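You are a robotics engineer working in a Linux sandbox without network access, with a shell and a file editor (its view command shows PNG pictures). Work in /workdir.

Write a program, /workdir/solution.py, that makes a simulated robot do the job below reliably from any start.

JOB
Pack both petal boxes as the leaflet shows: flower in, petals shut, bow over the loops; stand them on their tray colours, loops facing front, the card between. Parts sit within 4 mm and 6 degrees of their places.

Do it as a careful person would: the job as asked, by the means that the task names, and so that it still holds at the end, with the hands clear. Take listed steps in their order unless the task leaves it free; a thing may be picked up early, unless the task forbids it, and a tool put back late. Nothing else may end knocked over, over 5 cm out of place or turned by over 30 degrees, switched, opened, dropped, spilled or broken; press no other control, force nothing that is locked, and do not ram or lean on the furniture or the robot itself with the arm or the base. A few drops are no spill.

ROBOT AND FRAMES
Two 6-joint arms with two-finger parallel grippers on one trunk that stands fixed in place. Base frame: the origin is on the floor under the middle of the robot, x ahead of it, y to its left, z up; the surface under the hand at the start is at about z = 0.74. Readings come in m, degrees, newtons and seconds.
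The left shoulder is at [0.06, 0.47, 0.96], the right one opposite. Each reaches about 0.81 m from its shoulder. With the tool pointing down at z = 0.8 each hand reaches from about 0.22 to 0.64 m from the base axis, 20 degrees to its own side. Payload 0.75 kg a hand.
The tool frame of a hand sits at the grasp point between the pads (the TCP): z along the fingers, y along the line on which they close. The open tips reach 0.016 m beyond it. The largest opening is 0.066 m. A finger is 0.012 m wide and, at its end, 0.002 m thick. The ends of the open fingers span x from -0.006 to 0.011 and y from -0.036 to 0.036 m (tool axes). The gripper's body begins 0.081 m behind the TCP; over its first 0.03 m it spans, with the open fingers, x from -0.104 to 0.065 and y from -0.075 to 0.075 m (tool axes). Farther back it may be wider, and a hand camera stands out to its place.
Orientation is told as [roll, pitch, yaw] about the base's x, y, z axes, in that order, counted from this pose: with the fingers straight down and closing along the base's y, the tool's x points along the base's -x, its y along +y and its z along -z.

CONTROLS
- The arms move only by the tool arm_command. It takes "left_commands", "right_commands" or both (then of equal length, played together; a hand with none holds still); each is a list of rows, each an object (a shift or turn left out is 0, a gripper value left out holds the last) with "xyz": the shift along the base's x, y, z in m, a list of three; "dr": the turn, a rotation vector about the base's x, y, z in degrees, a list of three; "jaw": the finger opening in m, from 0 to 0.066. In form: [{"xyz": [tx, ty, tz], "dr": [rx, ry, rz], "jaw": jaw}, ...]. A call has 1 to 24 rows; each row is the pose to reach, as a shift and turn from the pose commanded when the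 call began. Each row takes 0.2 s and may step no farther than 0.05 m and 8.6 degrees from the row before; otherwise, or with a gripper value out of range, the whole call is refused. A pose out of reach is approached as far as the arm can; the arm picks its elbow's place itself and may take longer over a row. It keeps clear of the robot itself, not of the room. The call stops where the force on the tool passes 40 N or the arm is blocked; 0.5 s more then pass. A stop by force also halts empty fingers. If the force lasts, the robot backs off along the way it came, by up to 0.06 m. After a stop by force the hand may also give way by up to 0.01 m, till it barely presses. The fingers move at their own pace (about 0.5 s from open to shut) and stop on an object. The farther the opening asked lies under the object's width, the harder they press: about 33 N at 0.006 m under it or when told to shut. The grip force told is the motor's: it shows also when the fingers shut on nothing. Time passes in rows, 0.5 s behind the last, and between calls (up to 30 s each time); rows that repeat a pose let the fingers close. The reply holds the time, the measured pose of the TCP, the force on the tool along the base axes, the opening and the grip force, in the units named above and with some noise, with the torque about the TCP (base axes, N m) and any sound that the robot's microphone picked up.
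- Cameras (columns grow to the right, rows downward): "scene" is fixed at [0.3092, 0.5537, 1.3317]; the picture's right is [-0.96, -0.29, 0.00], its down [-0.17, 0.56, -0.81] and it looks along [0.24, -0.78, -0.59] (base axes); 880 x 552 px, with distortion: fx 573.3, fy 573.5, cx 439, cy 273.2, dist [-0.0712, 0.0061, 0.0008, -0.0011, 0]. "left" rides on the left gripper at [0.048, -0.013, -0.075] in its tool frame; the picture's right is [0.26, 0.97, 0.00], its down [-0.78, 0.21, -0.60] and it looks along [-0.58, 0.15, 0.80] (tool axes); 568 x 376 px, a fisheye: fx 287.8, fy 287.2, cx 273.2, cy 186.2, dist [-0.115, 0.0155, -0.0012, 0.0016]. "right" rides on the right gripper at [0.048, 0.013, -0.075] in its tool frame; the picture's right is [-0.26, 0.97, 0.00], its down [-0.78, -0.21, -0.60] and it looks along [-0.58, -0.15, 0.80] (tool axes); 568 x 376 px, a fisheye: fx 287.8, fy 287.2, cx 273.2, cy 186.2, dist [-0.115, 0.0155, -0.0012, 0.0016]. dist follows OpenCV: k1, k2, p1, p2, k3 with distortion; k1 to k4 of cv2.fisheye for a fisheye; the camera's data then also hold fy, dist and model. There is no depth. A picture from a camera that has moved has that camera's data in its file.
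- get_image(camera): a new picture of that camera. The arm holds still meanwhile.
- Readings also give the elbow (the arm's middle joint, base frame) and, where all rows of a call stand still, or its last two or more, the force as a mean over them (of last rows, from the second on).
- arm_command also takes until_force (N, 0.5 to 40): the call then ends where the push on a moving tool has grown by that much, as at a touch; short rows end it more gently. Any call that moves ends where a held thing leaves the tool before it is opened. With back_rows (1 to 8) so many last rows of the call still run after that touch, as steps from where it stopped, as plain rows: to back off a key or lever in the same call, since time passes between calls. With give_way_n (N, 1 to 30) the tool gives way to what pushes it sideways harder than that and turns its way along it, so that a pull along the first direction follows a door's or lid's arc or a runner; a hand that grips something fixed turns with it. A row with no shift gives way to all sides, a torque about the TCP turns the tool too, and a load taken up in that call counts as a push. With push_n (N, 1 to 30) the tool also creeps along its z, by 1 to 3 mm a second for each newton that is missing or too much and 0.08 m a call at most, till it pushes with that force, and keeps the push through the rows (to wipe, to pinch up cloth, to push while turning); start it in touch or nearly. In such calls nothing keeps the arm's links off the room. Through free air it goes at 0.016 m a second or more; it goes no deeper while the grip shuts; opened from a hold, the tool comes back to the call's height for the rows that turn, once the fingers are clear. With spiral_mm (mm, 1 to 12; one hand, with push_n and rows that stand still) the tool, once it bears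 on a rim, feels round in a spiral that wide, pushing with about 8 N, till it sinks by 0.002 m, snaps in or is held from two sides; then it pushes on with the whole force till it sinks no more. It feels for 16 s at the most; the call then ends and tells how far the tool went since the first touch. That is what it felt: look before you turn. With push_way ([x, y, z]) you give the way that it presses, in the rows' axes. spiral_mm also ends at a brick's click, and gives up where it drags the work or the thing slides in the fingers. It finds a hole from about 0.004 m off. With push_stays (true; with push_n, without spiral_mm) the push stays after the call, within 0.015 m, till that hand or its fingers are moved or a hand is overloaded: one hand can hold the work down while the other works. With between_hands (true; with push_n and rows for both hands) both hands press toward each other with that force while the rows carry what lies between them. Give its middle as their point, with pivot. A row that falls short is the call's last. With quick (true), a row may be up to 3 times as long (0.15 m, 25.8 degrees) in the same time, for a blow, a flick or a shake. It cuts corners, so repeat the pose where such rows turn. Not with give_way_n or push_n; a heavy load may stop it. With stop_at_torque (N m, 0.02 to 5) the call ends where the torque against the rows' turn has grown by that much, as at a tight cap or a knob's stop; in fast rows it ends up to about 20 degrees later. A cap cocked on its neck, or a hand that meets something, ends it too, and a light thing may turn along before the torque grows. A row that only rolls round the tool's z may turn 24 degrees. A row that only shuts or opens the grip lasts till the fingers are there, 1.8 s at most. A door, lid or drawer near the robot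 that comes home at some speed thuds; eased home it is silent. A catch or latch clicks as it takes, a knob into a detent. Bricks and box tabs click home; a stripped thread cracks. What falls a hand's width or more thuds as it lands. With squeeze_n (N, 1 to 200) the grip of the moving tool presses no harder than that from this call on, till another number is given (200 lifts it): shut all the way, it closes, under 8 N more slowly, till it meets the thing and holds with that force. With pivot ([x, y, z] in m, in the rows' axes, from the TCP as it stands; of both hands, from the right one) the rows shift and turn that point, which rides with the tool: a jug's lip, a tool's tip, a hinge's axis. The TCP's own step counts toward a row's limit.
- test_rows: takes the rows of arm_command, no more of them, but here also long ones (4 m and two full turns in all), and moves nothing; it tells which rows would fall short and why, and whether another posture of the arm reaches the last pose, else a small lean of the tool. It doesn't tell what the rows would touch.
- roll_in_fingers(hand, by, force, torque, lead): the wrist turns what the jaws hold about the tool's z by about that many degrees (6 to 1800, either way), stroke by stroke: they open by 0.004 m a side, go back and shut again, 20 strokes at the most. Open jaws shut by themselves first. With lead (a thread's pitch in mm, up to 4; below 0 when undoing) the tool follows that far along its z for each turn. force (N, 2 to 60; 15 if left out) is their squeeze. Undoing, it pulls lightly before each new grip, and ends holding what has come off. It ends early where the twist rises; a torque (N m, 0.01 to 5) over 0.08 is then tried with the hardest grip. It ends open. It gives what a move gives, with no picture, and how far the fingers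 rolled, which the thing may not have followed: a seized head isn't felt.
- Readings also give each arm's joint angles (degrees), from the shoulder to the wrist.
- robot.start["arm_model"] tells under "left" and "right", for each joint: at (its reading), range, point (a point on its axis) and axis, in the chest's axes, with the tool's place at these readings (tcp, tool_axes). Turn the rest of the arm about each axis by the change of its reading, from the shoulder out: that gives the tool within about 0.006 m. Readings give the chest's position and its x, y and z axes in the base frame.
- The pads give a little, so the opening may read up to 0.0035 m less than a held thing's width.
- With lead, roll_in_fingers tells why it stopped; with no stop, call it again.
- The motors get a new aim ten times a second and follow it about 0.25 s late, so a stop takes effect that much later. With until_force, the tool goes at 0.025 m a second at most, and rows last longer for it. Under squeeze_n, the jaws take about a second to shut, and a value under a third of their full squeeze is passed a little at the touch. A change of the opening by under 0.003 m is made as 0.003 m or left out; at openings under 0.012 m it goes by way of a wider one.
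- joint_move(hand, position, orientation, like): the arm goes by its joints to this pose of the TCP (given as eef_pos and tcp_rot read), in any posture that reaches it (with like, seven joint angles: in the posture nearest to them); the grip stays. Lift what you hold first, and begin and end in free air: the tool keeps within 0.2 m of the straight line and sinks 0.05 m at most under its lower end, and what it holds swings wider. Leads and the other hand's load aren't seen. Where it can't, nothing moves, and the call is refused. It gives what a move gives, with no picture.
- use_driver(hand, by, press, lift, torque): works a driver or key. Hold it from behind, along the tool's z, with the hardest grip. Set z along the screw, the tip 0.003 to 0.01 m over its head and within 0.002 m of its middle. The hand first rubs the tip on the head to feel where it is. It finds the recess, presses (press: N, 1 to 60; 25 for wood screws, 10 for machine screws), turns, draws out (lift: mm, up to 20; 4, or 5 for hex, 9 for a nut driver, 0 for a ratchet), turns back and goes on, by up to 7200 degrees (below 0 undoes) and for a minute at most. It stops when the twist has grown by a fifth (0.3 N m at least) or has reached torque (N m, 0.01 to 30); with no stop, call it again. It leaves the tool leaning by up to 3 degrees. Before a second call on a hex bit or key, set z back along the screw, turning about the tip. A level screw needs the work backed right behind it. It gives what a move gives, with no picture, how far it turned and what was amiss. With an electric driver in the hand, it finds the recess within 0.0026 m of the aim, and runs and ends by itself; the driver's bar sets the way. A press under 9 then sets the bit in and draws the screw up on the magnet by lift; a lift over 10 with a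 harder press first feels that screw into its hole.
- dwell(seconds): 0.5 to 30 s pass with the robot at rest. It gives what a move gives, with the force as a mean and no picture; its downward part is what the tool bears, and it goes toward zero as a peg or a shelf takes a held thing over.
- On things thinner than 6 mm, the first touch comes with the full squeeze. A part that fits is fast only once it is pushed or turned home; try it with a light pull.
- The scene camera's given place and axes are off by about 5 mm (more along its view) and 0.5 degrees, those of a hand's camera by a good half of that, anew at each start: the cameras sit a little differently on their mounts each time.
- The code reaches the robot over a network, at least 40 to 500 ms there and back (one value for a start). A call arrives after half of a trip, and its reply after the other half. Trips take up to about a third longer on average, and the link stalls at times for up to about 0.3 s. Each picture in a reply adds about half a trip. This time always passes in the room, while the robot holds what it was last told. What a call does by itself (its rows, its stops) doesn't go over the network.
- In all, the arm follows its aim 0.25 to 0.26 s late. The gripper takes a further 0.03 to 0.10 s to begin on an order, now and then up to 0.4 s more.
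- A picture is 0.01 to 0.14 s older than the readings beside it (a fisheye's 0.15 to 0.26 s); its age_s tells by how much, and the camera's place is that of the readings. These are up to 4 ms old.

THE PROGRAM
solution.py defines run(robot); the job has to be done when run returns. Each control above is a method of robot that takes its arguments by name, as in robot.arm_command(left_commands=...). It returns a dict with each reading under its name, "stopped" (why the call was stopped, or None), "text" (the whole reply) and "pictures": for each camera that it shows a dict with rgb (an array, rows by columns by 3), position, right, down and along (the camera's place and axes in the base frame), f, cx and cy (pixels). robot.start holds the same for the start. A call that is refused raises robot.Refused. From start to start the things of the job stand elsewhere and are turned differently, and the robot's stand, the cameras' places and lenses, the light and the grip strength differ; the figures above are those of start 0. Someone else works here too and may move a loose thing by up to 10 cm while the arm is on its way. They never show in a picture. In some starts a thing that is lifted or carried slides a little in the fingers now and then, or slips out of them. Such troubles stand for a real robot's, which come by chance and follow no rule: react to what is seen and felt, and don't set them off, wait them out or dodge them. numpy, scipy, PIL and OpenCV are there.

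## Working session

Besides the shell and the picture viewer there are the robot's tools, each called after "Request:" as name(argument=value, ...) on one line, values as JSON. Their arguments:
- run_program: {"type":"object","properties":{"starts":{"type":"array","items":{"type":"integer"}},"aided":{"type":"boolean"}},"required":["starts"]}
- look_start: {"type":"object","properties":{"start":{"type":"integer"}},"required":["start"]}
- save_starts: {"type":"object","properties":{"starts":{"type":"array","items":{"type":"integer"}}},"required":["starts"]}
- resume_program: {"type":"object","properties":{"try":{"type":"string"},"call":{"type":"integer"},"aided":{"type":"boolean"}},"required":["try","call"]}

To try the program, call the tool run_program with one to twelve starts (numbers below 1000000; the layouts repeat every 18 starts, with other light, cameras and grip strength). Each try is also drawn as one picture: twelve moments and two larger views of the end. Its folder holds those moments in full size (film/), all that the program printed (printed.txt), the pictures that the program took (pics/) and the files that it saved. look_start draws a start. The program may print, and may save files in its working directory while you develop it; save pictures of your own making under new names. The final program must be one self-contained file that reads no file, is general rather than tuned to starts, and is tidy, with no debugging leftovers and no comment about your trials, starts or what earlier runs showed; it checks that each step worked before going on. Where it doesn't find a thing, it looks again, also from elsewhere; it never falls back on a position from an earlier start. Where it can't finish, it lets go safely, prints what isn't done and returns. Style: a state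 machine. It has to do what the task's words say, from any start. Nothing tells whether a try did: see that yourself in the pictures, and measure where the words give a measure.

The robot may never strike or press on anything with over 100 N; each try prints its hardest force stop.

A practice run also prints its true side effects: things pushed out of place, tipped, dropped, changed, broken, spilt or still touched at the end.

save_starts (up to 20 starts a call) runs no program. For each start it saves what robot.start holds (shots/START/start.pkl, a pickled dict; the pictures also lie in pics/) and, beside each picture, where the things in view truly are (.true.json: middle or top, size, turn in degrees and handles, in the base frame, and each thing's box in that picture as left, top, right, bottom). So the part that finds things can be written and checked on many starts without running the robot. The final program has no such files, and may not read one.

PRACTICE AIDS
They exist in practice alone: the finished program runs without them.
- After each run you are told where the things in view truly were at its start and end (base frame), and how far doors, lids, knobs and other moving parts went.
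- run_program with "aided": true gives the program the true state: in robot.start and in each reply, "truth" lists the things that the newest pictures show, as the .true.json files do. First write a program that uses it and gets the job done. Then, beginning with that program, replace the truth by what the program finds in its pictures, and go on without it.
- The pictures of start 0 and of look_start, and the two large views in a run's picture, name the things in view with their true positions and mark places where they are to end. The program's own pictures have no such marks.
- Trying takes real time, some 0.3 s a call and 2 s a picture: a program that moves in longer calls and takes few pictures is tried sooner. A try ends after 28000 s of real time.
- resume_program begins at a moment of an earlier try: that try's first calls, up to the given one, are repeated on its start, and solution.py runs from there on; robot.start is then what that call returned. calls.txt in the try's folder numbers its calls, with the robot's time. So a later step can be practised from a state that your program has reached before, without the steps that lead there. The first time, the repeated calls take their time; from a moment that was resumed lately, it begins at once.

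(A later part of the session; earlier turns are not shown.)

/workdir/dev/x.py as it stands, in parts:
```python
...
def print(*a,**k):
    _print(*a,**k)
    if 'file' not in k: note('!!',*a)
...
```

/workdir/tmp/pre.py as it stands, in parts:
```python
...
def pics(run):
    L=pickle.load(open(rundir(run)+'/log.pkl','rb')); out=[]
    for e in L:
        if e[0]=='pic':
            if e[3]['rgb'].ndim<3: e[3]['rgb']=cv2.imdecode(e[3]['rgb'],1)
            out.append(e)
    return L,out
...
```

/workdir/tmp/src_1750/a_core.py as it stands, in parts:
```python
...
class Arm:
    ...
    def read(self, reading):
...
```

```bash
cd /workdir && grep -E "^  c.* pink box: fit ([6-9][0-9]|100)|!!|==|call" runs/087_start264/notes.txt | head -20| cut -c1-190; cat > tmp/g6.py <<'EOF'
exec(open('/workdir/tmp/pre.py').read())
L,P=pics('87:264'); ims=[]
for e in P[:9]:
    T=e[5]; t=T['wooden favour tray']; b=T['pink favour box']; f=T['purple wax peony']
    print(e[2],'tray',t['centre'],t['yaw'],'box',b['centre'],b['tilt'],'fl',f['centre'],f['tilt'])
    if e[1]!='scene': ims.append(cv2.resize(np.ascontiguousarray(e[3]['rgb'][...,::-1]),None,fx=.7,fy=.7))
cv2.imwrite('/workdir/tmp/g6.png',np.vstack([np.hstack(ims[:3]),np.hstack(ims[3:6])]))
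for e in L:
    if e[0]=='move' and 213<e[4]<250: r=e[1]; print(e[4],e[2],np.round(np.array(r['right_eef_pos'])*1e3,1),r['right_gripper_width'],r['right_wrist_force'],len(e[3].get('right_commands',[])))
EOF
python3 tmp/g6.py
```

```text
  c205 r pink box: fit 100 sight 98 sur 1 [334.7 -90.7 759.4  88.9   0.3  -2.7  72.2  72.7  71.3  65.3] true [338 -94 757] yaw 89.0 tilt 2.0 [70.6, 72.6, 70.3, 65.4]
  c213 r pink box: fit 93 sight 97 sur 13 [332.9 -90.7 753.5  88.7  -0.2  -9.3  13.2  41.3  22.2  65.9] true [339 -93 754] yaw 89.0 tilt 10.0 [13.0, 41.5, 22.2, 65.4]
  c226 r pink box: fit 80 sight 100 sur 1 [330.5 -90.4 753.9  89.6  -0.6  -7.3   9.5  39.1  25.3  66.8] true [335 -93 753] yaw 89.0 tilt 7.0 [8.0, 26.8, 26.2, 66.5]
  c234 r pink box: fit 60 sight 100 sur 5 [329.  -90.7 746.7  90.6  -0.1  -0.9  12.3  25.9  12.8  23.1] true [333 -93 751] yaw 89.0 tilt 5.0 [13.0, 22.5, 21.7, 49.7]
  c234 r pink box: fit 71 sight 100 sur 9 [329.  -91.  749.7  89.6  -0.3  -3.8  13.4  22.8  22.1  29.3] true [333 -93 751] yaw 89.0 tilt 5.0 [13.0, 22.5, 21.7, 49.7]
  c234 r pink box: fit 94 sight 98 sur 4 [330.2 -90.6 751.8  89.8   0.3  -5.5  13.5  22.9  21.6  50. ] true [333 -93 751] yaw 89.0 tilt 5.0 [13.0, 22.5, 21.7, 49.7]
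!! SINK: the pink box does not show on the tray
== call 247 t 454 real 375 SINK pink -> RECOVER
== call 254 t 466 real 384 RECOVER  -> SURVEY
== call 255 t 466 real 386 SURVEY  -> CLEAR
== call 255 t 466 real 386 CLEAR  -> FETCH_TRAY
== call 255 t 466 real 386 FETCH_TRAY  -> SINK
!! SINK: the pink box does not show on the tray
== call 258 t 472 real 392 SINK pink -> RECOVER
== call 265 t 484 real 400 RECOVER  -> SURVEY
== call 266 t 484 real 402 SURVEY  -> CLEAR
== call 266 t 484 real 402 CLEAR  -> FETCH_TRAY
== call 266 t 484 real 402 FETCH_TRAY  -> SINK
!! SINK: the pink box does not show on the tray
== call 269 t 490 real 408 SINK pink -> RECOVER
c205 see_box tray [0.334, -0.003, 0.749] -91.0 box [0.338, -0.094, 0.757] 2 fl [0.337, -0.095, 0.768] 2
c213 press_flower tray [0.334, -0.003, 0.749] -91.0 box [0.339, -0.093, 0.754] 10 fl [0.337, -0.094, 0.764] 10
c226 see_box tray [0.334, -0.003, 0.749] -91.0 box [0.335, -0.093, 0.753] 7 fl [0.333, -0.093, 0.763] 7
c234 press_flower tray [0.334, -0.003, 0.749] -91.0 box [0.333, -0.093, 0.751] 5 fl [0.332, -0.093, 0.762] 5
c247 see_box tray [0.313, -0.004, 0.749] -99.0 box [0.319, -0.093, 0.757] 8 fl [0.31, -0.091, 0.766] 8
c255 survey tray [0.313, -0.004, 0.749] -99.0 box [0.319, -0.093, 0.757] 8 fl [0.31, -0.091, 0.766] 8
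c258 see_box tray [0.313, -0.004, 0.749] -99.0 box [0.319, -0.093, 0.757] 8 fl [0.31, -0.091, 0.766] 8
c266 survey tray [0.313, -0.004, 0.749] -99.0 box [0.319, -0.093, 0.757] 8 fl [0.31, -0.091, 0.766] 8
c269 see_box tray [0.313, -0.004, 0.749] -99.0 box [0.319, -0.093, 0.757] 8 fl [0.31, -0.091, 0.766] 8
214 arm_command [ 398.  -104.   892.4] 0.0658 [-7.3, -6.1, -0.1] 24
215 arm_command [ 416.8 -108.7  869.7] 0.0658 [2.1, 1.5, 1.8] 8
216 arm_command [405.3 -99.7 827.1] 0.0378 [1.3, 0.6, 2.3] 5
217 arm_command [398.7 -93.4 803.3] 0.0217 [1.2, 0.7, 2.8] 4
218 arm_command [398.8 -93.2 802.1] 0.0018 [1.0, 0.7, 1.7] 1
219 arm_command [396.  -93.2 803.6] 0.0018 [8.5, 6.5, -4.3] 4
220 arm_command [394.8 -92.6 803.6] 0.0196 [8.2, 7.4, -3.5] 1
221 arm_command [402.2 -98.8 831.7] 0.0196 [0.6, 0.5, -4.1] 4
222 arm_command [ 417.9 -111.1  888.1] 0.0655 [0.5, 1.1, -4.2] 4
223 arm_command [353.7 -95.6 897.5] 0.0655 [3.5, 5.2, -3.1] 24
224 arm_command [335.1 -94.3 875.6] 0.0655 [-0.1, 1.0, 2.9] 8
225 dwell [334.9 -94.5 874.9] 0.0655 [0.0, 1.3, 2.5] 0
227 arm_command [335.  -94.7 873.8] 0.0 [1.8, 2.2, 2.3] 1
228 arm_command [334.1 -94.7 809.8] 0.0 [0.5, 1.9, 2.9] 6
229 arm_command [333.9 -94.9 795.8] 0.0 [0.2, 0.5, 2.7] 5
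230 arm_command [334.4 -94.2 787.5] 0.0 [-0.5, -0.9, 4.5] 7
231 arm_command [334.7 -94.4 795.6] 0.0 [1.2, 1.6, -4.8] 5
232 arm_command [333.9 -95.4 869.2] 0.0658 [1.2, 1.2, -4.2] 8
233 dwell [334.1 -95.2 869.6] 0.0658 [1.9, 1.8, -4.2] 0
235 arm_command [ 391.6 -103.   891.2] 0.0658 [-4.6, -4.4, -0.3] 24
236 arm_command [ 407.6 -107.1  871.9] 0.0658 [0.8, 0.7, 2.7] 8
237 arm_command [396.1 -98.6 830.6] 0.0378 [-1.7, -1.1, 1.8] 5
238 arm_command [389.3 -91.5 806.8] 0.0217 [0.8, 0.9, 2.7] 4
239 arm_command [388.5 -92.2 804.5] 0.0007 [-1.4, -0.5, 1.0] 1
240 arm_command [387.  -92.4 805.3] 0.0007 [7.5, 7.2, -4.0] 2
241 arm_command [386.8 -92.2 805.8] 0.0196 [9.2, 7.6, -3.2] 1
242 arm_command [394.7 -98.7 833.5] 0.0196 [0.3, 0.6, -5.1] 3
243 arm_command [ 410.1 -111.1  890.5] 0.0658 [2.0, 0.6, -3.2] 4
244 arm_command [351.  -96.9 895.6] 0.0658 [6.1, 8.9, -0.3] 24
245 arm_command [333.5 -94.6 872.5] 0.0658 [1.4, 1.3, 2.8] 8
246 dwell [333.2 -94.6 871.5] 0.0658 [0.9, 1.2, 2.8] 0
248 arm_command [333.  -94.9 870.7] 0.0658 [-0.5, -1.0, 2.5] 0
249 arm_command [333.  -94.9 870.6] 0.0658 [-0.9, -0.6, 2.7] 0
```

View /workdir/tmp/g6.png

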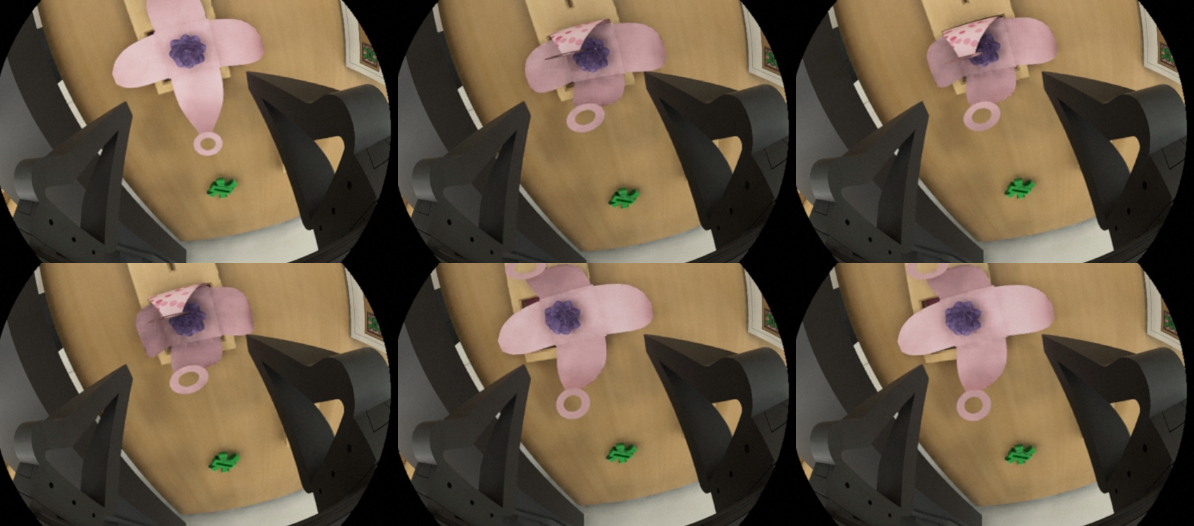

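```bash
cd /workdir && cat mk.sh && wc -l src/*.py && cat dev/t5.py && diff tmp/src_1750/d_job.py src/d_job.py
```

```text
#!/bin/bash
# ./mk.sh dev/eN.py -> experiment ; ./mk.sh -> final
cd /workdir
if [ -n "$1" ]; then cat src/*.py dev/x.py "$@" > solution.py; else cat src/*.py > solution.py; fi
python3 -c "import ast;ast.parse(open('solution.py').read())"
   310 src/a_core.py
   767 src/b_vision.py
   396 src/c_moves.py
   798 src/d_job.py
    96 src/e_run.py
  2367 total
def main(p):
    undump(p,'/workdir/runs/086_start264/s202.pkl'); drive(p,Task(State.BOW,'green'))
25c25
< NEARLY_SHUT, SHUT = 7.0, 5.6                # the most that one of them may gape during the work, and at its end
---
> NEARLY_SHUT, SHUT = 7.0, 5.35               # the most that one of them may gape during the work, and at its end
414c414,415
<         way = (self.pocket(colour) - self.world[name][:3]) * [1, 1, 0]
---
>         inward = Rz(self.world[name][3] + 90 * k + 180)[:, 0]
>         way = inward * (max(0, (self.pocket(colour) - self.world[name][:3]) @ inward) + 0.0015)
427,429c428,430
<             aside = (box[:3] - self.pocket(colour)) @ Rz(box[3])[:, 1]
<             if hangs(box) and abs(aside) > 0.003:
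<                 self.push_off_rim(colour, 1 if aside > 0 else 3)
---
>             rise = np.degrees(frame(box)[1][2, 1])
>             if abs(rise) > 5:
>                 self.push_off_rim(colour, 1 if rise > 0 else 3)
544c545
<             elif np.max(list(angles.values())) <= limit + 0.03 * cycle:
---
>             elif np.max(list(angles.values())) <= limit + 0.04 * cycle:
```

```bash
cd /workdir && sed -n 1,420p src/d_job.py
```

```text
# ---------------------------------------------------------------- the job

FLOWER_OF = {"green": "rose", "pink": "peony"}
BENCH = np.array([0.33, 0.0, TABLE])        # here both hands can point straight down into the tray

# From where a hand looks over its half of the table, as (ahead, aside, heading, tilt).
LOOKOUTS = (0.26, 0.12, 15, 0), (0.38, 0.15, 60, 15), (0.5, 0.28, -15, 0), (0.52, 0.36, 105, 0)

# The fingers' heights over a box's floor (to look, to pinch it, to take its loops), and that of its bow.
ABOVE, PINCH, LOOPS = 0.105, 0.022, 0.075
BOW_SEAT = 0.058

# An open box on its pocket.
RESTING = 0.016                             # the height of its floor as it rests on the rim
DROOP = 0.02                                # by what share it comes nearer to the hand while it hangs by a petal
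ROCKING = [0.001, 0.001, 0.0005, 1, 0.5, 0.5, 4, 4, 4, 4]       # how much it may have shifted there since it was seen
SINKING = (0.006, 12), (0.009, 20), (0.012, 36), (0.015, 55), (RESTING, 70)     # floor heights, with the petals' angles

# A shut box in its pocket.
WEDGED = 4.0                                # its twist when the pocket's walls hold it shut
OVERTWIST = 6.0                             # how much farther the soft wrist is sent to get it there
PLAY = 9.7                                  # what both its side petals then gape together
NEARLY_SHUT, SHUT = 7.0, 5.35               # the most that one of them may gape during the work, and at its end
TURNING_DRIFT = np.array([-0.0013, 0, 0])   # how far it strays as the wrist turns it to face front


def from_rectangle(points, where, half):
    """The level distances of points from a rectangle in a frame."""
    return np.linalg.norm(np.maximum(np.abs((points - where[0]) @ where[1])[:, :2] - half, 0), axis=1)


def side_profile(angle):
    """Distances from the box's middle, and heights, along a side petal."""
    origin, axes = petal_frame(0, angle)
    return (origin + SIDE_EDGE @ axes.T).T[::2]


def petal_tips(box):
    return [side_profile(angle)[0, -1] for angle in box[[7, 9]]]


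def pocket_under(box):
    """The middle of the floor of the pocket against whose walls a box's petals lean."""
    out = (POCKET_RIM - POCKET_FLOOR) * np.sin(np.radians(box[6:]))
    return np.r_[box[:2], TABLE + POCKET_FLOOR] + Rz(box[3]) @ np.r_[out[:2] - out[2:], 0] / 2


def hangs(box):
    """Whether a box leans as it does with one edge on its pocket's rim."""
    return np.hypot(*box[4:6]) > 5


def nearest(goals, to):
    return min(goals, key=lambda goal: np.abs(goal[1][1] - to[1]).sum())[1]


class Packer(Hands):
    """The steps of the job; each checks its own outcome and raises Trouble where it is amiss."""

    def __init__(self, robot):
        super().__init__(robot)
        self.robot = robot
        self.tray_fetched = False
        self.bows = {}              # the bow that sits on each box
        self.wedged = False         # whether the pockets keep the boxes shut
        self.unseated = set()       # the packed boxes that may not sit in their pockets
        self.surveys = 0

    # ------------------------------------------------------------ looking

    def missing(self, names=THINGS):
        return [name for name in names if self.eyes.sightings[name] < 2]

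    def take_in(self, view):
        for name in THINGS:
            if name in self.eyes.loose:
                self.eyes.sight(view, name)
        if self.eyes.sightings["card"] and "card" in self.eyes.loose:
            card = self.world["card"]
            self.holder = np.r_[card[:2], TABLE], Rz(card[3])

    def wake(self):
        start = self.robot.start["pictures"]
        for hand in SIDE:
            self.eyes.view(hand, start[hand])
        self.take_in(self.eyes.view("scene", start["scene"]))
        self.home()

    def home(self):
        """Go to the rest poses by the joints; only then is it known where the arms are commanded to be."""
        for hand in SIDE:
            self.arms.jump(hand, postures(hand, *raised(self.rest_pose(hand), 0.025))[0])

    def survey(self):
        """Look over the table, each time from other places; after the first time only until nothing is missing."""
        if self.surveys and self.missing(["card"]):      # what showed in only one picture may be something else
            self.eyes.lose("card")
        self.take_in(self.eyes.view("scene"))
        lower, aside = 0.03 * (self.surveys % 3), 20 * (self.surveys % 2)
        for hand, side in SIDE.items():
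            for x, y, yaw, tilt in LOOKOUTS:
                if self.missing() or not self.surveys:
                    axes = pointing((yaw - aside) * side, tilt)
                    self.travel(hand, at_tip([x, -y * side, TABLE + 0.26 - lower], axes))
                    self.take_in(self.eyes.view(hand))
        self.surveys += 1
        if self.missing(THINGS if self.tray_fetched else ("green box", "pink box", "tray", "card")):
            raise Trouble("not found: " + ", ".join(self.missing()))

    # ------------------------------------------------------------ making room

    def bench(self):
        """The tray's frame while it is worked on."""
        return BENCH, Rz(90 * np.sign(wrap(self.world["tray"][3])))

    def lane(self, start, end):
        """Frames along which the tray slides clear of the card's holder."""
        holder = placed(HOLDER, *self.holder)[1]
        lanes = []
        for corner in ((start[0] + end[0]) / 2, np.r_[start[0][0], end[0][1:]], np.r_[end[0][0], start[0][1:]]):
            middle = corner, turn(turn_of(end[1] @ start[1].T) / 2) @ start[1]
            frames = [start] + between(start, middle, 0.012, 2) + between(middle, end, 0.012, 2)
            lanes.append((min(0.015, *(from_rectangle(holder, where, TRAY_HALF).min() for where in frames)), frames))
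        return max(lanes, key=lambda lane: lane[0])[1]

    def room_left(self, points):
        """How far points stay from the places that the tray and the open boxes on it need."""
        lane = [] if self.tray_fetched else self.lane(frame(self.world["tray"]), self.bench())[::2]
        return np.min([from_rectangle(points, self.bench(), half) for half in ((0.19, 0.04), (0.14, 0.075))]
                      + [from_rectangle(points, where, TRAY_HALF) for where in lane], 0)

    def pocket(self, colour, z=0.0):
        p, R = frame(self.world["tray"])
        return p + R @ [POCKET_AT[colour], 0, z]

    def side_of(self, colour):
        """1 where this colour's pocket lies to the left on the bench, -1 to the right."""
        return np.sign(self.bench()[1][1, 0] * POCKET_AT[colour])

    def bow_of(self, colour):
        spare = [name for name in BOWS if name not in self.bows.values()]
        return self.bows.get(colour) or max(spare, key=lambda name: self.world[name][1] * self.side_of(colour))

    def free_spots(self, name, toward, in_lane=False):
        """Goals on the table for a thing, the cheaper the nearer to a point."""
        kind, now = kind_of(name), self.world[name]
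        others = cKDTree(self.obstacles(name)[:, :2])
        own = self.points(name, lying(name)[0])[::7]
        middles = np.array([[x, y, TABLE]
                            for x in np.arange(0.25, 0.56, 0.025) for y in np.arange(-0.425, 0.43, 0.025)])
        away = np.linalg.norm(middles[:, :2] - toward, axis=1)
        goals = []
        for yaw in range(0, 180, 45 if kind == "box" else 180):
            outlines = (middles[:, None] + own @ Rz(yaw).T) * [1, 1, 0]
            apart = others.query(outlines[..., :2])[0].min(1)
            free = ((apart > 0.018) & (np.abs(outlines[..., 1]).max(1) < 0.465)
                    & (outlines[..., 0].min(1) > STAND_FRONT + 0.008))
            if in_lane:
                free &= away < np.linalg.norm(now[:2] - toward) - 0.05
            else:
                free &= self.room_left(outlines.reshape(-1, 3)).reshape(len(middles), -1).min(1) > 0.024
            costs = 12 * away + 60 * np.maximum(0, 0.045 - apart)
            turns = (yaw, yaw + 180) if kind == "box" else now[3] + np.arange(0, 360, 45)
            goals += [(cost, (middle, Rz(a))) for cost, middle in zip(costs[free], middles[free]) for a in turns]
        return goals

    def set_aside(self, name, goals, *hosts):
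        transfer = self.reach_for(name, goals, *hosts)
        self.close_on(name, transfer)
        self.carry(transfer.goal)
        self.go(transfer.hand, raised(self.pose_for(transfer.goal), 0.001), step=0.01)
        self.let_go([0.005, 0.005, 0.0003, 4, 0.2, 0.2, 4])
        self.lay_flat(name)
        if not self.look(transfer.hand, name):
            self.eyes.fallen.add(name)
            self.eyes.lose(name)
            raise Trouble(f"the {name} is not where it was put")

    def lay_flat(self, name):
        """Believe a thing to lie on the table, about where it is thought to be."""
        values, spread = lying(name)
        values[[0, 1, 3]], spread[:2] = self.world[name][[0, 1, 3]], 0.006
        self.world.put(name, values, spread * np.r_[1, 1, 1, 0.5, 1, 1, [2] * (len(values) - 6)])
        self.eyes.loose.add(name)
        self.eyes.fallen.discard(name)

    def ways_to_clear(self, blocking, bays):
        """Moves that make way, as (thing, goals, the most it may cost), the most useful first."""
        boxes = [name for name in blocking if kind_of(name) == "box"]
        small = [name for name in bays if kind_of(name) != "box" and self.eyes.sightings[name]]
        for name in boxes:
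            yield name, self.free_spots(name, bays[name]), 6
        for box in boxes:
            for name in small:
                if np.linalg.norm(self.world[name][:2] - bays[box]) < 0.11:
                    yield name, [goal for goal in self.free_spots(name, bays[box] * 1.3)
                                 if np.linalg.norm(goal[1][0][:2] - bays[box]) > 0.135], 12
            yield box, self.free_spots(box, bays[box], in_lane=True), 12
        for name in blocking:
            yield name, self.free_spots(name, bays[name]), np.inf

    def bay(self, colour):
        """About where things wait for the arm that packs this box."""
        return np.array([0.3, 0.3 * self.side_of(colour)])

    def bays(self):
        return {name: self.bay(colour) for colour, flower in FLOWER_OF.items()
                for name in (colour + " box", flower, self.bow_of(colour)) if name in self.eyes.loose}

    def blocking(self):
        """The things that lie on the table in the tray's way."""
        tray = frame(self.world["tray"])
        return [name for name in THINGS if name in self.bays() and self.eyes.sightings[name]
                and from_rectangle(self.world[name][None, :3], tray, TRAY_HALF)[0] > 0
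                and self.room_left(self.points(name)).min() < 0.012]

    def on_bench(self):
        p, R = frame(self.world["tray"])
        return np.linalg.norm(p - BENCH) < 0.02 and abs(turn_of(R @ self.bench()[1].T)[2]) < 8

    def clear(self):
        """Move the things that lie in the tray's way."""
        if all(colour + " box" in self.eyes.loose for colour in POCKET_AT):
            self.tray_fetched = self.on_bench()
        for _ in range(14):
            for name, goals, limit in self.ways_to_clear(self.blocking(), self.bays()):
                transfer = self.plan(name, goals)
                if transfer and transfer.cost < limit:
                    self.set_aside(name, goals)
                    break
            else:
                break
        if self.blocking():
            raise Trouble("cannot clear away: " + ", ".join(self.blocking()))
        if self.missing():
            raise Trouble("not found: " + ", ".join(self.missing()))

    def fetch_tray(self):
        """Open the fingers into the corners of a pocket and slide the tray to the bench."""
        if self.tray_fetched:
            return
        self.take_in(self.eyes.view("scene"))
        transfer = self.reach_for("tray", [(0, self.bench())])
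        if self.blocking():
            raise Trouble("in the tray's way: " + ", ".join(self.blocking()))
        hand, start = transfer.hand, frame(self.world["tray"])
        self.close_on("tray", transfer)
        self.go(hand, *[self.pose_for(where) for where in self.lane(start, transfer.goal)], free=False)
        self.let_go([0.005, 0.005, 0.0003, 3, 0.2, 0.2])
        self.lay_flat("tray")
        if not self.look(hand, "tray"):
            self.eyes.lose("tray")
            raise Trouble("the tray is not where it was slid")
        if not self.on_bench():
            raise Trouble("the tray did not come along")
        self.tray_fetched = True

    # ------------------------------------------------------------ the flowers

    def within_reach(self, name, goals, colour):
        """Hand a thing over by way of the table where no arm takes it to its goal with ease."""
        transfer = self.plan(name, goals, colour + " box")
        if name in self.eyes.loose and (transfer is None or transfer.cost > 7):
            self.set_aside(name, self.free_spots(name, self.bay(colour)), colour + " box")

    def set_out(self, colour):
        """Rest the open box on its pocket, with the loops along the tray."""
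        name = colour + " box"

        def goals():
            return [(0, (self.pocket(colour, RESTING), Rz(self.world["tray"][3] + a))) for a in (0, 180)]
        self.within_reach(name, goals(), colour)
        for again in range(4):
            transfer = self.reach_for(name, goals())
            hand = transfer.hand
            self.close_on(name, transfer)
            self.carry(transfer.goal)
            if again:       # taking the box off the tray may have pushed that
                self.world.loosen("tray", [0.003, 0.003, 0, 1.5])
            before = self.pocket(colour)
            self.look(hand, "tray")
            if np.linalg.norm(self.pocket(colour) - before) > 0.02:
                raise Trouble("the tray has been moved")
            p, R = self.pose_for(nearest(goals(), transfer.goal))
            place = p + DROOP * (self.pocket(colour) - p) * [1, 1, 0], R
            self.hover(hand, raised(place, 0.03))
            self.go(hand, raised(place, 0.002), step=0.008)
            self.let_go([0.003, 0.003, 0.0007, 3, 2, 2, 9])
            if name not in self.look(hand, name, "tray"):
                self.eyes.lose(name)
                raise Trouble(f"the {name} is not on its pocket")
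            box = self.world[name]
            if (np.linalg.norm((box[:3] - self.pocket(colour))[:2]) < 0.0035 and not hangs(box)
                    and abs(wrap(box[3] - self.world["tray"][3], 180)) < 4):
                return self.eyes.loose.discard("tray")
        raise Trouble(f"the {name} does not sit square on its pocket")

    def flower(self, colour):
        """Stand the flower in the middle of the box."""
        name, box = FLOWER_OF[colour], colour + " box"

        def goals():
            return [(0, (self.world[box][:3] + UP * 0.001, Rz(self.world[name][3] + a))) for a in range(0, 360, 30)]
        self.within_reach(name, goals(), colour)
        for _ in range(4):
            transfer = self.reach_for(name, goals(), box)
            hand = transfer.hand
            self.close_on(name, transfer)
            self.carry(transfer.goal)
            self.world.loosen(box, ROCKING)
            self.check_held(box)
            place = self.pose_for((self.world[box][:3] + UP * 0.001, transfer.goal[1]))
            self.hover(hand, raised(place, 0.01))
            self.go(hand, place, step=0.005)
            self.let_go([0.003, 0.003, 0.001, 0.1, 0.1, 0.1])
            self.world.loosen(box, ROCKING)
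            if len(self.look(hand, box, name)) < 2:
                raise Trouble(f"the {name} does not show in its box")
            if np.linalg.norm(self.world[name][:2] - self.world[box][:2]) < 0.002:
                return self.packed.add(name)
        raise Trouble(f"the {name} does not stand in the middle of its box")

    # ------------------------------------------------------------ the petals

    def hand_of(self, colour):
        return "left" if self.side_of(colour) > 0 else "right"

    def faces_front(self, colour):
        return abs(wrap(self.world[colour + " box"][3] - self.world["tray"][3], 180)) > 45

    def twist_of(self, colour):
        """How far a box is from square with its pocket."""
        return wrap(self.world[colour + " box"][3] - self.world["tray"][3], 90)

    def tool_over(self, colour, twist=None):
        """Tool axes that close on a box's side petals and leave room for the other hand."""
        yaw = self.world[colour + " box"][3] + (0 if twist is None else twist - self.twist_of(colour))
        wish = 0 if self.faces_front(colour) else 90 * self.side_of(colour)
        return pointing(wish + wrap(yaw - wish, 180), 0)

    def see_packed_box(self, view, colour):
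        """The bow hides much of its box, but tells where it stands."""
        name, bow = colour + " box", self.bows[colour]
        spread = [0.004, 0.004, 0.006, 12, 3, 3] if colour in self.unseated else [0.003, 0.003, 0.0005, 2, 3, 3]
        self.expect(bow, self.seat_of_bow(colour), spread)
        if not self.eyes.sight(view, bow):
            return False
        floor = self.world[bow][:3] - UP * BOW_SEAT
        yaw = self.world[name][3] + wrap(self.world[bow][3] - self.world[name][3], 180)
        if floor[2] > TABLE + POCKET_FLOOR + 0.005:
            self.unseated.add(colour)
        else:
            floor[2] = TABLE + POCKET_FLOOR
        self.expect(name, (floor, Rz(yaw)), [0.001, 0.001, 0.0003, 1.5, 0.2, 0.2, 4])
        if floor[2] == TABLE + POCKET_FLOOR and self.eyes.choose(
                view, name, [[*floor, yaw, 0, 0, 0, a, 0, b] for a, b in ((5, 5), (14, 14), (25, 4), (4, 25))],
                [0.0015, 0.0015, 0.0003, 1.5, 0.2, 0.2, 0.5, 6, 0.5, 6], (12, 8, 5, 3, 3)):
            self.unseated.discard(colour)
        self.wedged &= self.world[name][[7, 9]].sum() < 22 and colour not in self.unseated
        return True

    def see_open_box(self, view, colour, place):
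        """An open box may stand at any depth in its pocket, or hang with one edge on the rim."""
        name = colour + " box"
        yaw = self.world[name][3]
        guesses = [[*place[:2], TABLE + z, yaw, 0, 0, *[angle] * 4] for z, angle in SINKING]
        guesses += [[*place[:2], TABLE + 0.012, yaw, *(Rz(yaw + 90 * k) @ [0, 8, 0])[:2], *np.roll([20, 15, 58, 15], k)]
                    for k in range(4)]
        spread = [0.002, 0.002, 0.0015, 2, 1.5, 1.5, 9, 9, 9, 9]
        return self.eyes.choose(view, name, guesses, spread, (20, 12, 8, 5, 3, 3))

    def see_box(self, hand, colour):
        name, view = colour + " box", self.eyes.view(hand)
        self.world.loosen(name, [0.001, 0.001, 0.0003, 1.5, 0, 0, 4, 4, 4, 4])
        if colour in self.bows:
            seen = self.see_packed_box(view, colour)
        else:
            seen = (self.eyes.follow(view, name, 0.8) or self.see_open_box(view, colour, self.world[name])
                    or self.eyes.sight(view, name))
        if not seen:
            raise Trouble(f"the {name} does not show on the tray")

    def over_box(self, colour, alone=True):
        """Bring its hand over a box and look at it from there."""
        name, hand = colour + " box", self.hand_of(colour)
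        for _ in range(4):
            place = self.world[name][:3]
            self.travel(hand, at_tip(place + UP * ABOVE, self.tool_over(colour)), alone=alone)
            self.see_box(hand, colour)
            if np.linalg.norm(self.world[name][:3] - place) < 0.008:
                return
        raise Trouble(f"the {name} does not stay in place")

    def press_flower(self, colour, start, end):
        """Press a flower lightly from one place to another, with shut fingers; then rise and look."""
        hand, R = self.hand_of(colour), self.tool_over(colour) @ Ry(3)
        top = UP * (FLOWERS[FLOWER_OF[colour]][0][..., 2].max() + 0.001)
        self.arms.jaw(hand, 0)
        self.go(hand, at_tip(start + top + UP * 0.02, R), step=0.012)
        self.go(hand, at_tip(start + top + UP * 0.007, R), step=0.003)
        self.go(hand, at_tip(start + top - UP * 0.001, R), *[at_tip(end + top, R)] * 2, step=0.002, free=False)
        self.go(hand, raised(self.arms[hand].pose, 0.008), step=0.002, free=False)
        above = at_tip(end + UP * ABOVE, R)
        self.go(hand, above, (*above, OPEN), step=0.012)
        return self.eyes.view(hand)

    def push_off_rim(self, colour, k):
        """Take the side petal beside which a box's floor lies on the rim, and push the box over its pocket."""
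        name, hand = colour + " box", self.hand_of(colour)
        _, pick = min(petal_grips(self.world[name], k),
                      key=lambda grip: grip[0] + strain(hand, grip[1]) + strain(hand, drawn_back(grip[1], 0.09)))
        inward = Rz(self.world[name][3] + 90 * k + 180)[:, 0]
        way = inward * (max(0, (self.pocket(colour) - self.world[name][:3]) @ inward) + 0.0015)
        self.travel(hand, drawn_back(pick, 0.07))
        self.close_on(name, Transfer(0, hand, pick, None))
        self.go(hand, *[(pick[0] + way, pick[1])] * 2, step=0.002, free=False)
        self.let_go([0.002, 0.002, 0.002, 2, 3, 3, 9])
        self.over_box(colour)
```

```bash
cd /workdir && sed -n 420,800p src/d_job.py
```

```text
        self.over_box(colour)

    def sink(self, colour):
        """Press the box, by its flower, down into the middle of its pocket, whose rim raises the petals."""
        name = colour + " box"
        self.over_box(colour)
        for level in (0.011, 0.0098, 0.0086, 0.0074):
            box = self.world[name]
            rise = np.degrees(frame(box)[1][2, 1])
            if abs(rise) > 5:
                self.push_off_rim(colour, 1 if rise > 0 else 3)
                box = self.world[name]
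            flat = box[6:].mean() > 60
            start = np.r_[self.world[FLOWER_OF[colour] if flat else name][:2], box[2]]
            middle = self.pocket(colour) if flat or hangs(box) else pocket_under(box)
            end = np.r_[start[:2] + np.clip((middle - start)[:2], -0.0035, 0.0035), TABLE + level]
            if not self.see_open_box(self.press_flower(colour, start, end), colour, end):
                raise Trouble(f"the {name} does not show in its pocket")
            if sum(petal_tips(self.world[name])) < OPEN + 0.004 and not hangs(self.world[name]):
                return
        raise Trouble(f"the {name} does not sink into its pocket")

    def both(self, function):
        """For each hand, what a function gives for the colour of its box."""
        return {self.hand_of(colour): function(colour) for colour in POCKET_AT}

    def way_round(self, colour):
        """Waypoints that slide the fingers down the outside of a box's side petals.

        Where these gape widely, the hand leans, and the lower finger first pushes the wider petal in.
        """
        box, R, (radii, heights) = self.world[colour + " box"], self.tool_over(colour), side_profile(9)
        tips, narrowest = petal_tips(box), OPEN if self.wedged else 0.055
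        wider = Rz(box[3])[:, 1] * (1 if tips[0] > tips[1] else -1)
        middle, sweep = box[:3] + wider * abs(tips[0] - tips[1]) / 2, max(0, (sum(tips) - OPEN) / 2 + 0.007)
        leant = turn(np.cross(UP, wider) * 11 * (sweep > 0)) @ R
        beside = [at_tip(middle + wider * sweep + UP * z, leant) for z in (0.09, 0.078, 0.066, 0.066, 0.055, 0.055)]
        inward = [at_tip(middle - wider * sweep + UP * z, axes) for z, axes in [(0.055, leant)] * 2 + [(0.047, R)]]
        return beside + inward + [
            (*at_tip(pocket_under(box) + UP * z, R), np.clip(2 * np.interp(z, heights, radii) + 0.003, narrowest, OPEN))
            for z in np.arange(0.044, PINCH, -0.004)]

    def straddle(self):
        """Bring each hand's fingers round its box."""
        for colour in sorted(POCKET_AT, key=lambda colour: abs(self.arms[self.hand_of(colour)].pose[0][1])):
            self.over_box(colour, alone=False)
            if colour in self.unseated:
                raise Trouble(f"the {colour} box does not sit in its pocket")
        self.together(self.both(self.way_round), free=False, squeeze_n=5, until_force=15)
        for colour in POCKET_AT:
            box = self.world[colour + " box"]
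            self.expect(colour + " box", (pocket_under(box), Rz(box[3])), [0.001] * 3 + [1] * 4, [0] * 4)
        self.centre(0.0008)

    def centre(self, within):
        """Centre the hands on their boxes, and leave their joints without strain."""
        def centred(colour):
            axes = self.tool_over(colour, WEDGED * self.side_of(colour) if self.wedged else None)
            return at_tip(self.world[colour + " box"][:3] + UP * PINCH, axes)
        goals = self.both(centred)
        self.together({hand: [goal, goal] for hand, goal in goals.items()})
        self.arms.settle(goals, within)
        self.arms.relax()

    def pinch(self):
        """Press the side petals shut, so gently that the flowers do not shift."""
        least, most = GRIPS["shut box"].widths
        self.arms.jaws(SIDE, 0, squeeze_n=3)
        for hand in SIDE:
            if not least < self.arms[hand].width < most:
                self.wedged = False
                raise Trouble(f"the {hand} hand's grip on its box is {self.arms[hand].width * 1000:.0f} mm wide")

    def wedge(self):
        """Twist the pinched boxes, against each other so that the tray stays, until the pockets' walls shut the loop
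        petals and keep all four shut; then ease the fingers off."""
        def twist(colour):
            return OVERTWIST + (0 if self.wedged else WEDGED - self.twist_of(colour) * self.side_of(colour))
        twists = self.both(twist)
        self.arms.jaws(SIDE, 0, squeeze_n=20)
        self.arms.roll({hand: [angle / 2, angle, angle] for hand, angle in twists.items()})
        self.arms.jaws(SIDE, 0, 2, squeeze_n=1.5)
        self.arms.jaws(SIDE, OPEN, 2)
        self.arms.roll({hand: [-OVERTWIST] * 2 for hand in SIDE})
        self.wedged = True
        for colour in POCKET_AT:
            box = self.world[colour + " box"]
            yaw = box[3] + WEDGED * self.side_of(colour) - self.twist_of(colour)
            self.expect(colour + " box", (box[:3], Rz(yaw)), [0.001] * 3 + [1] * 4)

    def side_petals(self, colour):
        """The side petals' angles of a box that stands between its hand's fingers, or None where they don't show."""
        name, view = colour + " box", self.eyes.view(self.hand_of(colour))
        box = gauge(view, self.world.camera(view), colour, self.world[name])
        if box is None:
            return None
        where = np.r_[box[:2], TABLE + POCKET_FLOOR], Rz(box[3])
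        self.expect(name, where, [0.001, 0.001, 0.0003, 1, 0.2, 0.2, 1], box[6:])
        return box[[7, 9]] if box[7] + box[9] > PLAY - 1 else None      # less than the play: a finger touches one

    def gape(self):
        """The side petals' angles of both boxes, which also tell where the tray has crept."""
        angles = {colour: self.side_petals(colour) for colour in POCKET_AT}
        green, pink = (pocket_under(self.world[colour + " box"]) for colour in POCKET_AT)
        where = np.r_[(green + pink)[:2] / 2, TABLE], Rz(heading(pink - green))
        self.expect("tray", where, [0.002, 0.002, 0.0003, 1, 0.2, 0.2])
        return angles

    def off_centre(self, colour):
        box, pose = self.world[colour + " box"], self.arms[self.hand_of(colour)].pose
        return (abs((tip_of(pose) - box[:3]) @ Rz(box[3])[:, 1]) > 0.0015
                or np.linalg.norm(turn_of(pose[1] @ self.tool_over(colour).T)) > 3)

    def toward_wider(self, colour, angles):
        """A shift that takes a box toward the side petal which gapes more."""
        lopsided = 0 if angles is None else angles[0] - angles[1]
        return Rz(self.world[colour + " box"][3])[:, 1] * np.clip(0.0002 * lopsided, -0.0006, 0.0006)

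    def even_out(self, limit):
        """Wedge the straddled boxes anew until no side petal gapes over the limit."""
        unseen = 0
        for cycle in range(12):
            angles = self.gape()
            if any(pair is None for pair in angles.values()):
                unseen += 1
            elif np.max(list(angles.values())) <= limit + 0.04 * cycle:
                return self.rise()
            if unseen > 2:
                raise Trouble("the gaps between the petals do not show")
            if not cycle or any(map(self.off_centre, POCKET_AT)):
                self.centre(0.0004)
            self.arms.shift(self.both(lambda colour: self.toward_wider(colour, angles[colour])))
            self.pinch()
            self.wedge()
        raise Trouble("the petals do not stay shut")

    def rise(self):
        """Draw the open fingers up from round the boxes."""
        heights = np.linspace(0, ABOVE - PINCH, 7)
        self.together({hand: [raised(self.arms[hand].pose, z) for z in heights] for hand in SIDE}, squeeze_n=200)

    def shut(self, limit=NEARLY_SHUT):
        """Press the side petals shut, then the loop petals."""
        self.straddle()
        if not self.wedged:
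            self.pinch()
            self.wedge()
        self.even_out(limit)

    def tighten(self):
        self.shut(SHUT)

    # ------------------------------------------------------------ bows, places and card

    def seat_of_bow(self, colour, yaw=0):
        box = self.world[colour + " box"]
        return box[:3] + UP * BOW_SEAT, Rz(box[3] + yaw)

    def lower_to(self, place, deeper, step):
        """Lower a hand to a pose; gives by how much it stays off it."""
        hand = self.holding.hand
        self.go(hand, *[raised(place, -deeper)] * 2, step=step, free=False)
        return self.arms[hand].pose[0] - place[0]

    def poise(self, goal, height):
        """Bring the held thing exactly over a frame; gives the tool pose that has it in that frame."""
        hand, place = self.holding.hand, self.pose_for(goal)
        self.go(hand, raised(place, height + 0.007))
        self.hover(hand, raised(place, height))
        return place

    def slide_on(self, goal):
        """Lower the held bow into a frame; gives whether it went there, else it is raised again."""
        hand, place = self.holding.hand, self.poise(goal, 0.033)
        width = self.arms[hand].width
        if self.lower_to(place, 0.002, 0.004)[2] < 0.005 and abs(self.arms[hand].width - width) < 0.002:
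            return True
        self.go(hand, raised(place, 0.04), step=0.01, free=False)
        return False

    def bow(self, colour):
        """Slide a bow down over both loops."""
        name, box = self.bow_of(colour), colour + " box"

        def goals():
            return [(0, self.seat_of_bow(colour, a)) for a in (0, 180)]
        self.within_reach(name, goals(), colour)
        transfer = self.reach_for(name, goals(), box)
        hand = transfer.hand
        self.close_on(name, transfer)
        self.carry(transfer.goal)
        p, R = self.arms[hand].pose
        for back in (0.03, 0.045, 0.015):
            self.go(hand, (p - back * R[:, 0] * [1, 1, 0], R))
            if self.check_held(box) and self.slide_on(nearest(goals(), transfer.goal)):
                break
        else:
            raise Trouble(f"the bow does not slide over the {box}'s loops")
        self.let_go([0.002, 0.002, 0.002, 3, 3, 3])
        if (name not in self.look(hand, box, name)
                or np.linalg.norm(self.world[name][:3] - self.seat_of_bow(colour)[0]) > 0.005):
            raise Trouble(f"the bow does not sit on the {box}")
        self.packed.add(name)
        self.bows[colour] = name

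    def reseat(self, colour):
        """Take a packed box by its loops, square it and lower it into its pocket."""
        name, hand = colour + " box", self.hand_of(colour)

        def pick():
            box = self.world[name]
            return at_tip(box[:3] + UP * LOOPS, pointing(wrap(box[3] + 90, 180), 0))
        self.travel(hand, raised(pick(), 0.04))
        self.look(hand, "tray")
        self.see_box(hand, colour)
        floor, square = self.pocket(colour, POCKET_FLOOR), Rz(self.world[name][3] - self.twist_of(colour))
        self.close_on(name, Transfer(0, hand, pick(), None), GRIPS["loops"])
        self.go(hand, raised(self.arms[hand].pose, floor[2] + 0.02 - self.world[name][2]), step=0.005)
        for aside in (0, 0.002, -0.002, 0.004, -0.004):
            above = self.pose_for((floor + square @ [aside, 0, 0.016], square))
            self.go(hand, raised(above, 0.004), step=0.005)
            self.hover(hand, above)
            self.feel_down(hand, above, 0.0155)
            if self.held_frame()[0][2] < floor[2] + 0.004:
                break
            self.go(hand, raised(above, 0.004), step=0.005, free=False)
        self.let_go([0.002, 0.002, 0.002, 2, 1, 1, 6])

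    def seat(self):
        """See that boxes which have slipped from the fingers sit in their pockets again."""
        for colour in sorted(self.unseated):
            self.over_box(colour)
            if colour in self.unseated:
                self.reseat(colour)

    def turn_box(self, colour):
        """Lift the pinched box out of its pocket and stand it there with the loops facing front."""
        name, hand = colour + " box", self.hand_of(colour)
        self.arms.jaw(hand, 0, squeeze_n=GRIPS["shut box"].squeeze)
        self.hold(hand, name, GRIPS["shut box"])
        self.unseated.add(colour)
        floor, yaw = self.held_frame()[0], self.world[name][3] - self.twist_of(colour)
        turned = Rz(yaw - 90 * self.side_of(colour))
        way_out = (0, Rz(yaw)), (0.021, Rz(yaw)), (0.021, Rz(yaw)), (0.021, turned)
        self.go(hand, *[self.pose_for((floor + UP * z, axes)) for z, axes in way_out], step=0.007)
        self.check_held()
        place = self.poise((floor - TURNING_DRIFT, turned), 0.019)
        miss = self.lower_to(place, 0.001, 0.003)
        if np.linalg.norm(miss) > 0.0045:       # an edge rests on the rim, which pushes the hand toward the pocket
            way = miss * [1, 1, 0] / np.linalg.norm(miss[:2])
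            self.lower_to((place[0] + 0.009 * way, place[1]), -0.002, 0.002)
            floor, place = floor + 0.005 * way, (place[0] + 0.005 * way, place[1])
            miss = self.lower_to(place, 0.001, 0.002)
        self.feel_held()
        self.holding = None
        self.expect(name, (floor, turned), [0.002, 0.002, 0.0003, 1.5, 0.2, 0.2, 1], [0, 5, 0, 5])
        if np.linalg.norm(miss) > 0.0045:
            raise Trouble(f"the {name} does not go into its pocket")
        self.unseated.discard(colour)

    def stand(self):
        """Turn one box after the other, while the other hand keeps its box shut and the tray in place."""
        self.straddle()
        if self.wedged:
            self.gape()
            self.centre(0.0004)
        self.pinch()
        self.wedged = False
        for colour in POCKET_AT:
            if not self.faces_front(colour):
                self.turn_box(colour)
        self.arms.relax()
        self.wedge()
        self.even_out(NEARLY_SHUT)

    def level_card(self, where):
        """Stand the held card in a frame on the tray's top and grip it anew; it then sits level in the fingers."""
        hand, R, normal = self.holding.hand, self.pose_for(where)[1], where[1][:, 1]
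        R = turn(np.degrees(np.cross(R[:, 1], normal * np.sign(normal @ R[:, 1])))) @ R
        pose = at_tip(where[0] + UP * 0.044 - R[:, 2] * 0.009 / R[2, 2], R)
        self.go(hand, raised(pose, 0.012))
        self.go(hand, pose, pose, step=0.004, free=False)
        self.arms.jaw(hand, 0.012)
        self.arms.jaw(hand, 0)
        self.holding = self.holding._replace(inside=carried(where, self.arms[hand].pose, ORIGIN))
        self.go(hand, raised(pose, 0.006), raised(pose, 0.022), free=False)

    def card(self):
        """Stand the card in the tray's slot, turned until its ends touch both walls, which then keep it upright."""
        def goal(along=0.0, turned=0):
            tray, yaw = self.world["tray"], self.world["card"][3]
            axes = Rz(yaw + wrap(tray[3] - yaw, 180) + turned)
            return tray[:3] + axes @ [along, 0, POCKET_FLOOR], axes
        transfer = self.reach_for("card", [(0, goal())])
        hand = transfer.hand
        self.close_on("card", transfer)
        self.carry(transfer.goal)
        beside = UP * (TRAY_TOP - POCKET_FLOOR) - self.pose_for(goal())[1][:, 1] * [1, 1, 0] * HAND_CAMERA[hand][0][1]
        for along in (0, 0.0015, -0.0015, 0, 0.0025, -0.0025):
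            p, axes = goal(5 * along)
            self.level_card((p + beside, axes))
            if self.check_held("tray"):
                above = raised(self.poise(goal(along), 0.016), 0.016)
                self.work_in(above, 0.0145)
                if self.held_frame()[0][2] < TABLE + POCKET_FLOOR + 0.003:
                    break
                self.go(hand, raised(above, 0.012), step=0.01, free=False)
            self.world.loosen("tray", [0.002, 0.002, 0, 1])
        else:
            raise Trouble("the card does not go into its slot")
        self.go(hand, *[self.pose_for((self.held_frame()[0], goal(turned=4)[1]))] * 2, free=False)
        self.arms.jaw(hand, 0, 2, squeeze_n=1.5)
        self.let_go([0.002, 0.002, 0.002, 2, 3, 3])

    def see_card(self, hand, pose, turns):
        """Look at the card, which may be turned in its slot in these ways; gives its upward axis in the tray's axes."""
        self.travel(hand, pose)
        middle, axes = frame(self.world["tray"])
        guesses = []
        for leant in (axes @ turn(vector) for vector in turns):
            lift = 0.035 * abs(leant[2, 0])
            foot = middle + UP * (POCKET_RIM + lift) - leant[:, 2] * (POCKET_RIM - POCKET_FLOOR)
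            guesses.append([*values_of(foot, leant), TRAY_TOP - POCKET_FLOOR - lift])
        spread = [0.002, 0.002, 0.0005, 1.5, 3, 3, 0.0005]
        if not self.eyes.choose(self.eyes.view(hand), "card", guesses, spread, (12, 8, 5, 3, 3)):
            raise Trouble("the card does not stand in its slot")
        return np.degrees(np.arcsin(frame(self.world["card"])[1][:, 2] @ axes))

    def card_upright(self):
        """Look at the card's face, whether a corner has stayed out of the slot, and along it, whether it leans."""
        hand, (middle, axes) = self.hand_of("pink"), frame(self.world["tray"])
        ahead = wrap(heading(axes[:, 1]), 180)
        before = at_tip(middle + Rz(ahead) @ [-0.06, 0, 0.096], pointing(ahead, 0))
        if abs(self.see_card(hand, before, [[0, angle, 0] for angle in (-10, -5, 0, 5, 10)])[0]) > 4:
            return False
        p, R = at_tip(middle + UP * 0.096, pointing(ahead - 90 * SIDE[hand], 0))
        over = p - R[:, 1] * HAND_CAMERA[hand][0][1], R
        return abs(self.see_card(hand, over, [[angle, 0, 0] for angle in (-8, -4, 0, 4, 8)])[1]) < 4.8

    def upright(self):
        """Set the card anew while it is not upright; gives whether it had to be touched."""
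        for touches in range(3):
            if self.card_upright():
                return touches > 0
            self.card()
        raise Trouble("the card does not stay upright")

    # ------------------------------------------------------------ after a trouble

    def put_back(self):
        """Set a thing that is still held down where it was taken; one that has slipped out is to be sought."""
        (hand, name, grip, _), held = self.holding, self.still_held()
        if held and name != "tray" and np.linalg.norm(self.held_frame()[0] - self.taken_from[0]) > 0.005:
            self.carry(self.taken_from)
            self.hover(hand, raised(self.pose_for(self.taken_from), 0.016))
            self.go(hand, self.pose_for(self.taken_from), step=0.005, free=False)
        self.let_go([0.005, 0.005, 0.001, 4, 2, 2, 6])
        if grip in PACKED_GRIPS:
            where = self.taken_from[0] + UP * 0.006, Rz(self.world[name][3])
            self.expect(name, where, [0.004, 0.004, 0.006, 12, 1, 1, 6], [0, 15, 0, 15])
        elif not held:
            self.eyes.lose(name)
        elif self.taken_from[0][2] < TABLE + 0.003:
            self.lay_flat(name)

    def let_all_go(self):
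        """Empty both hands and take them out of the way."""
        if self.holding:
            self.put_back()
        for hand in SIDE:
            if self.arms[hand].width > GRIPS["shut box"].widths[0]:
                self.arms.jaw(hand, OPEN, 2)
            pose = self.arms[hand].pose
            if tip_of(pose)[2] < TABLE + 0.11:
                way_out = between(pose, drawn_back(pose, TABLE + 0.11 - tip_of(pose)[2]), 0.012, 1)
                self.go(hand, *[unstretched(hand, higher) for higher in way_out], free=False)
            self.arms.jaw(hand, OPEN, squeeze_n=200)
        for hand in SIDE:
            self.park(hand)
```

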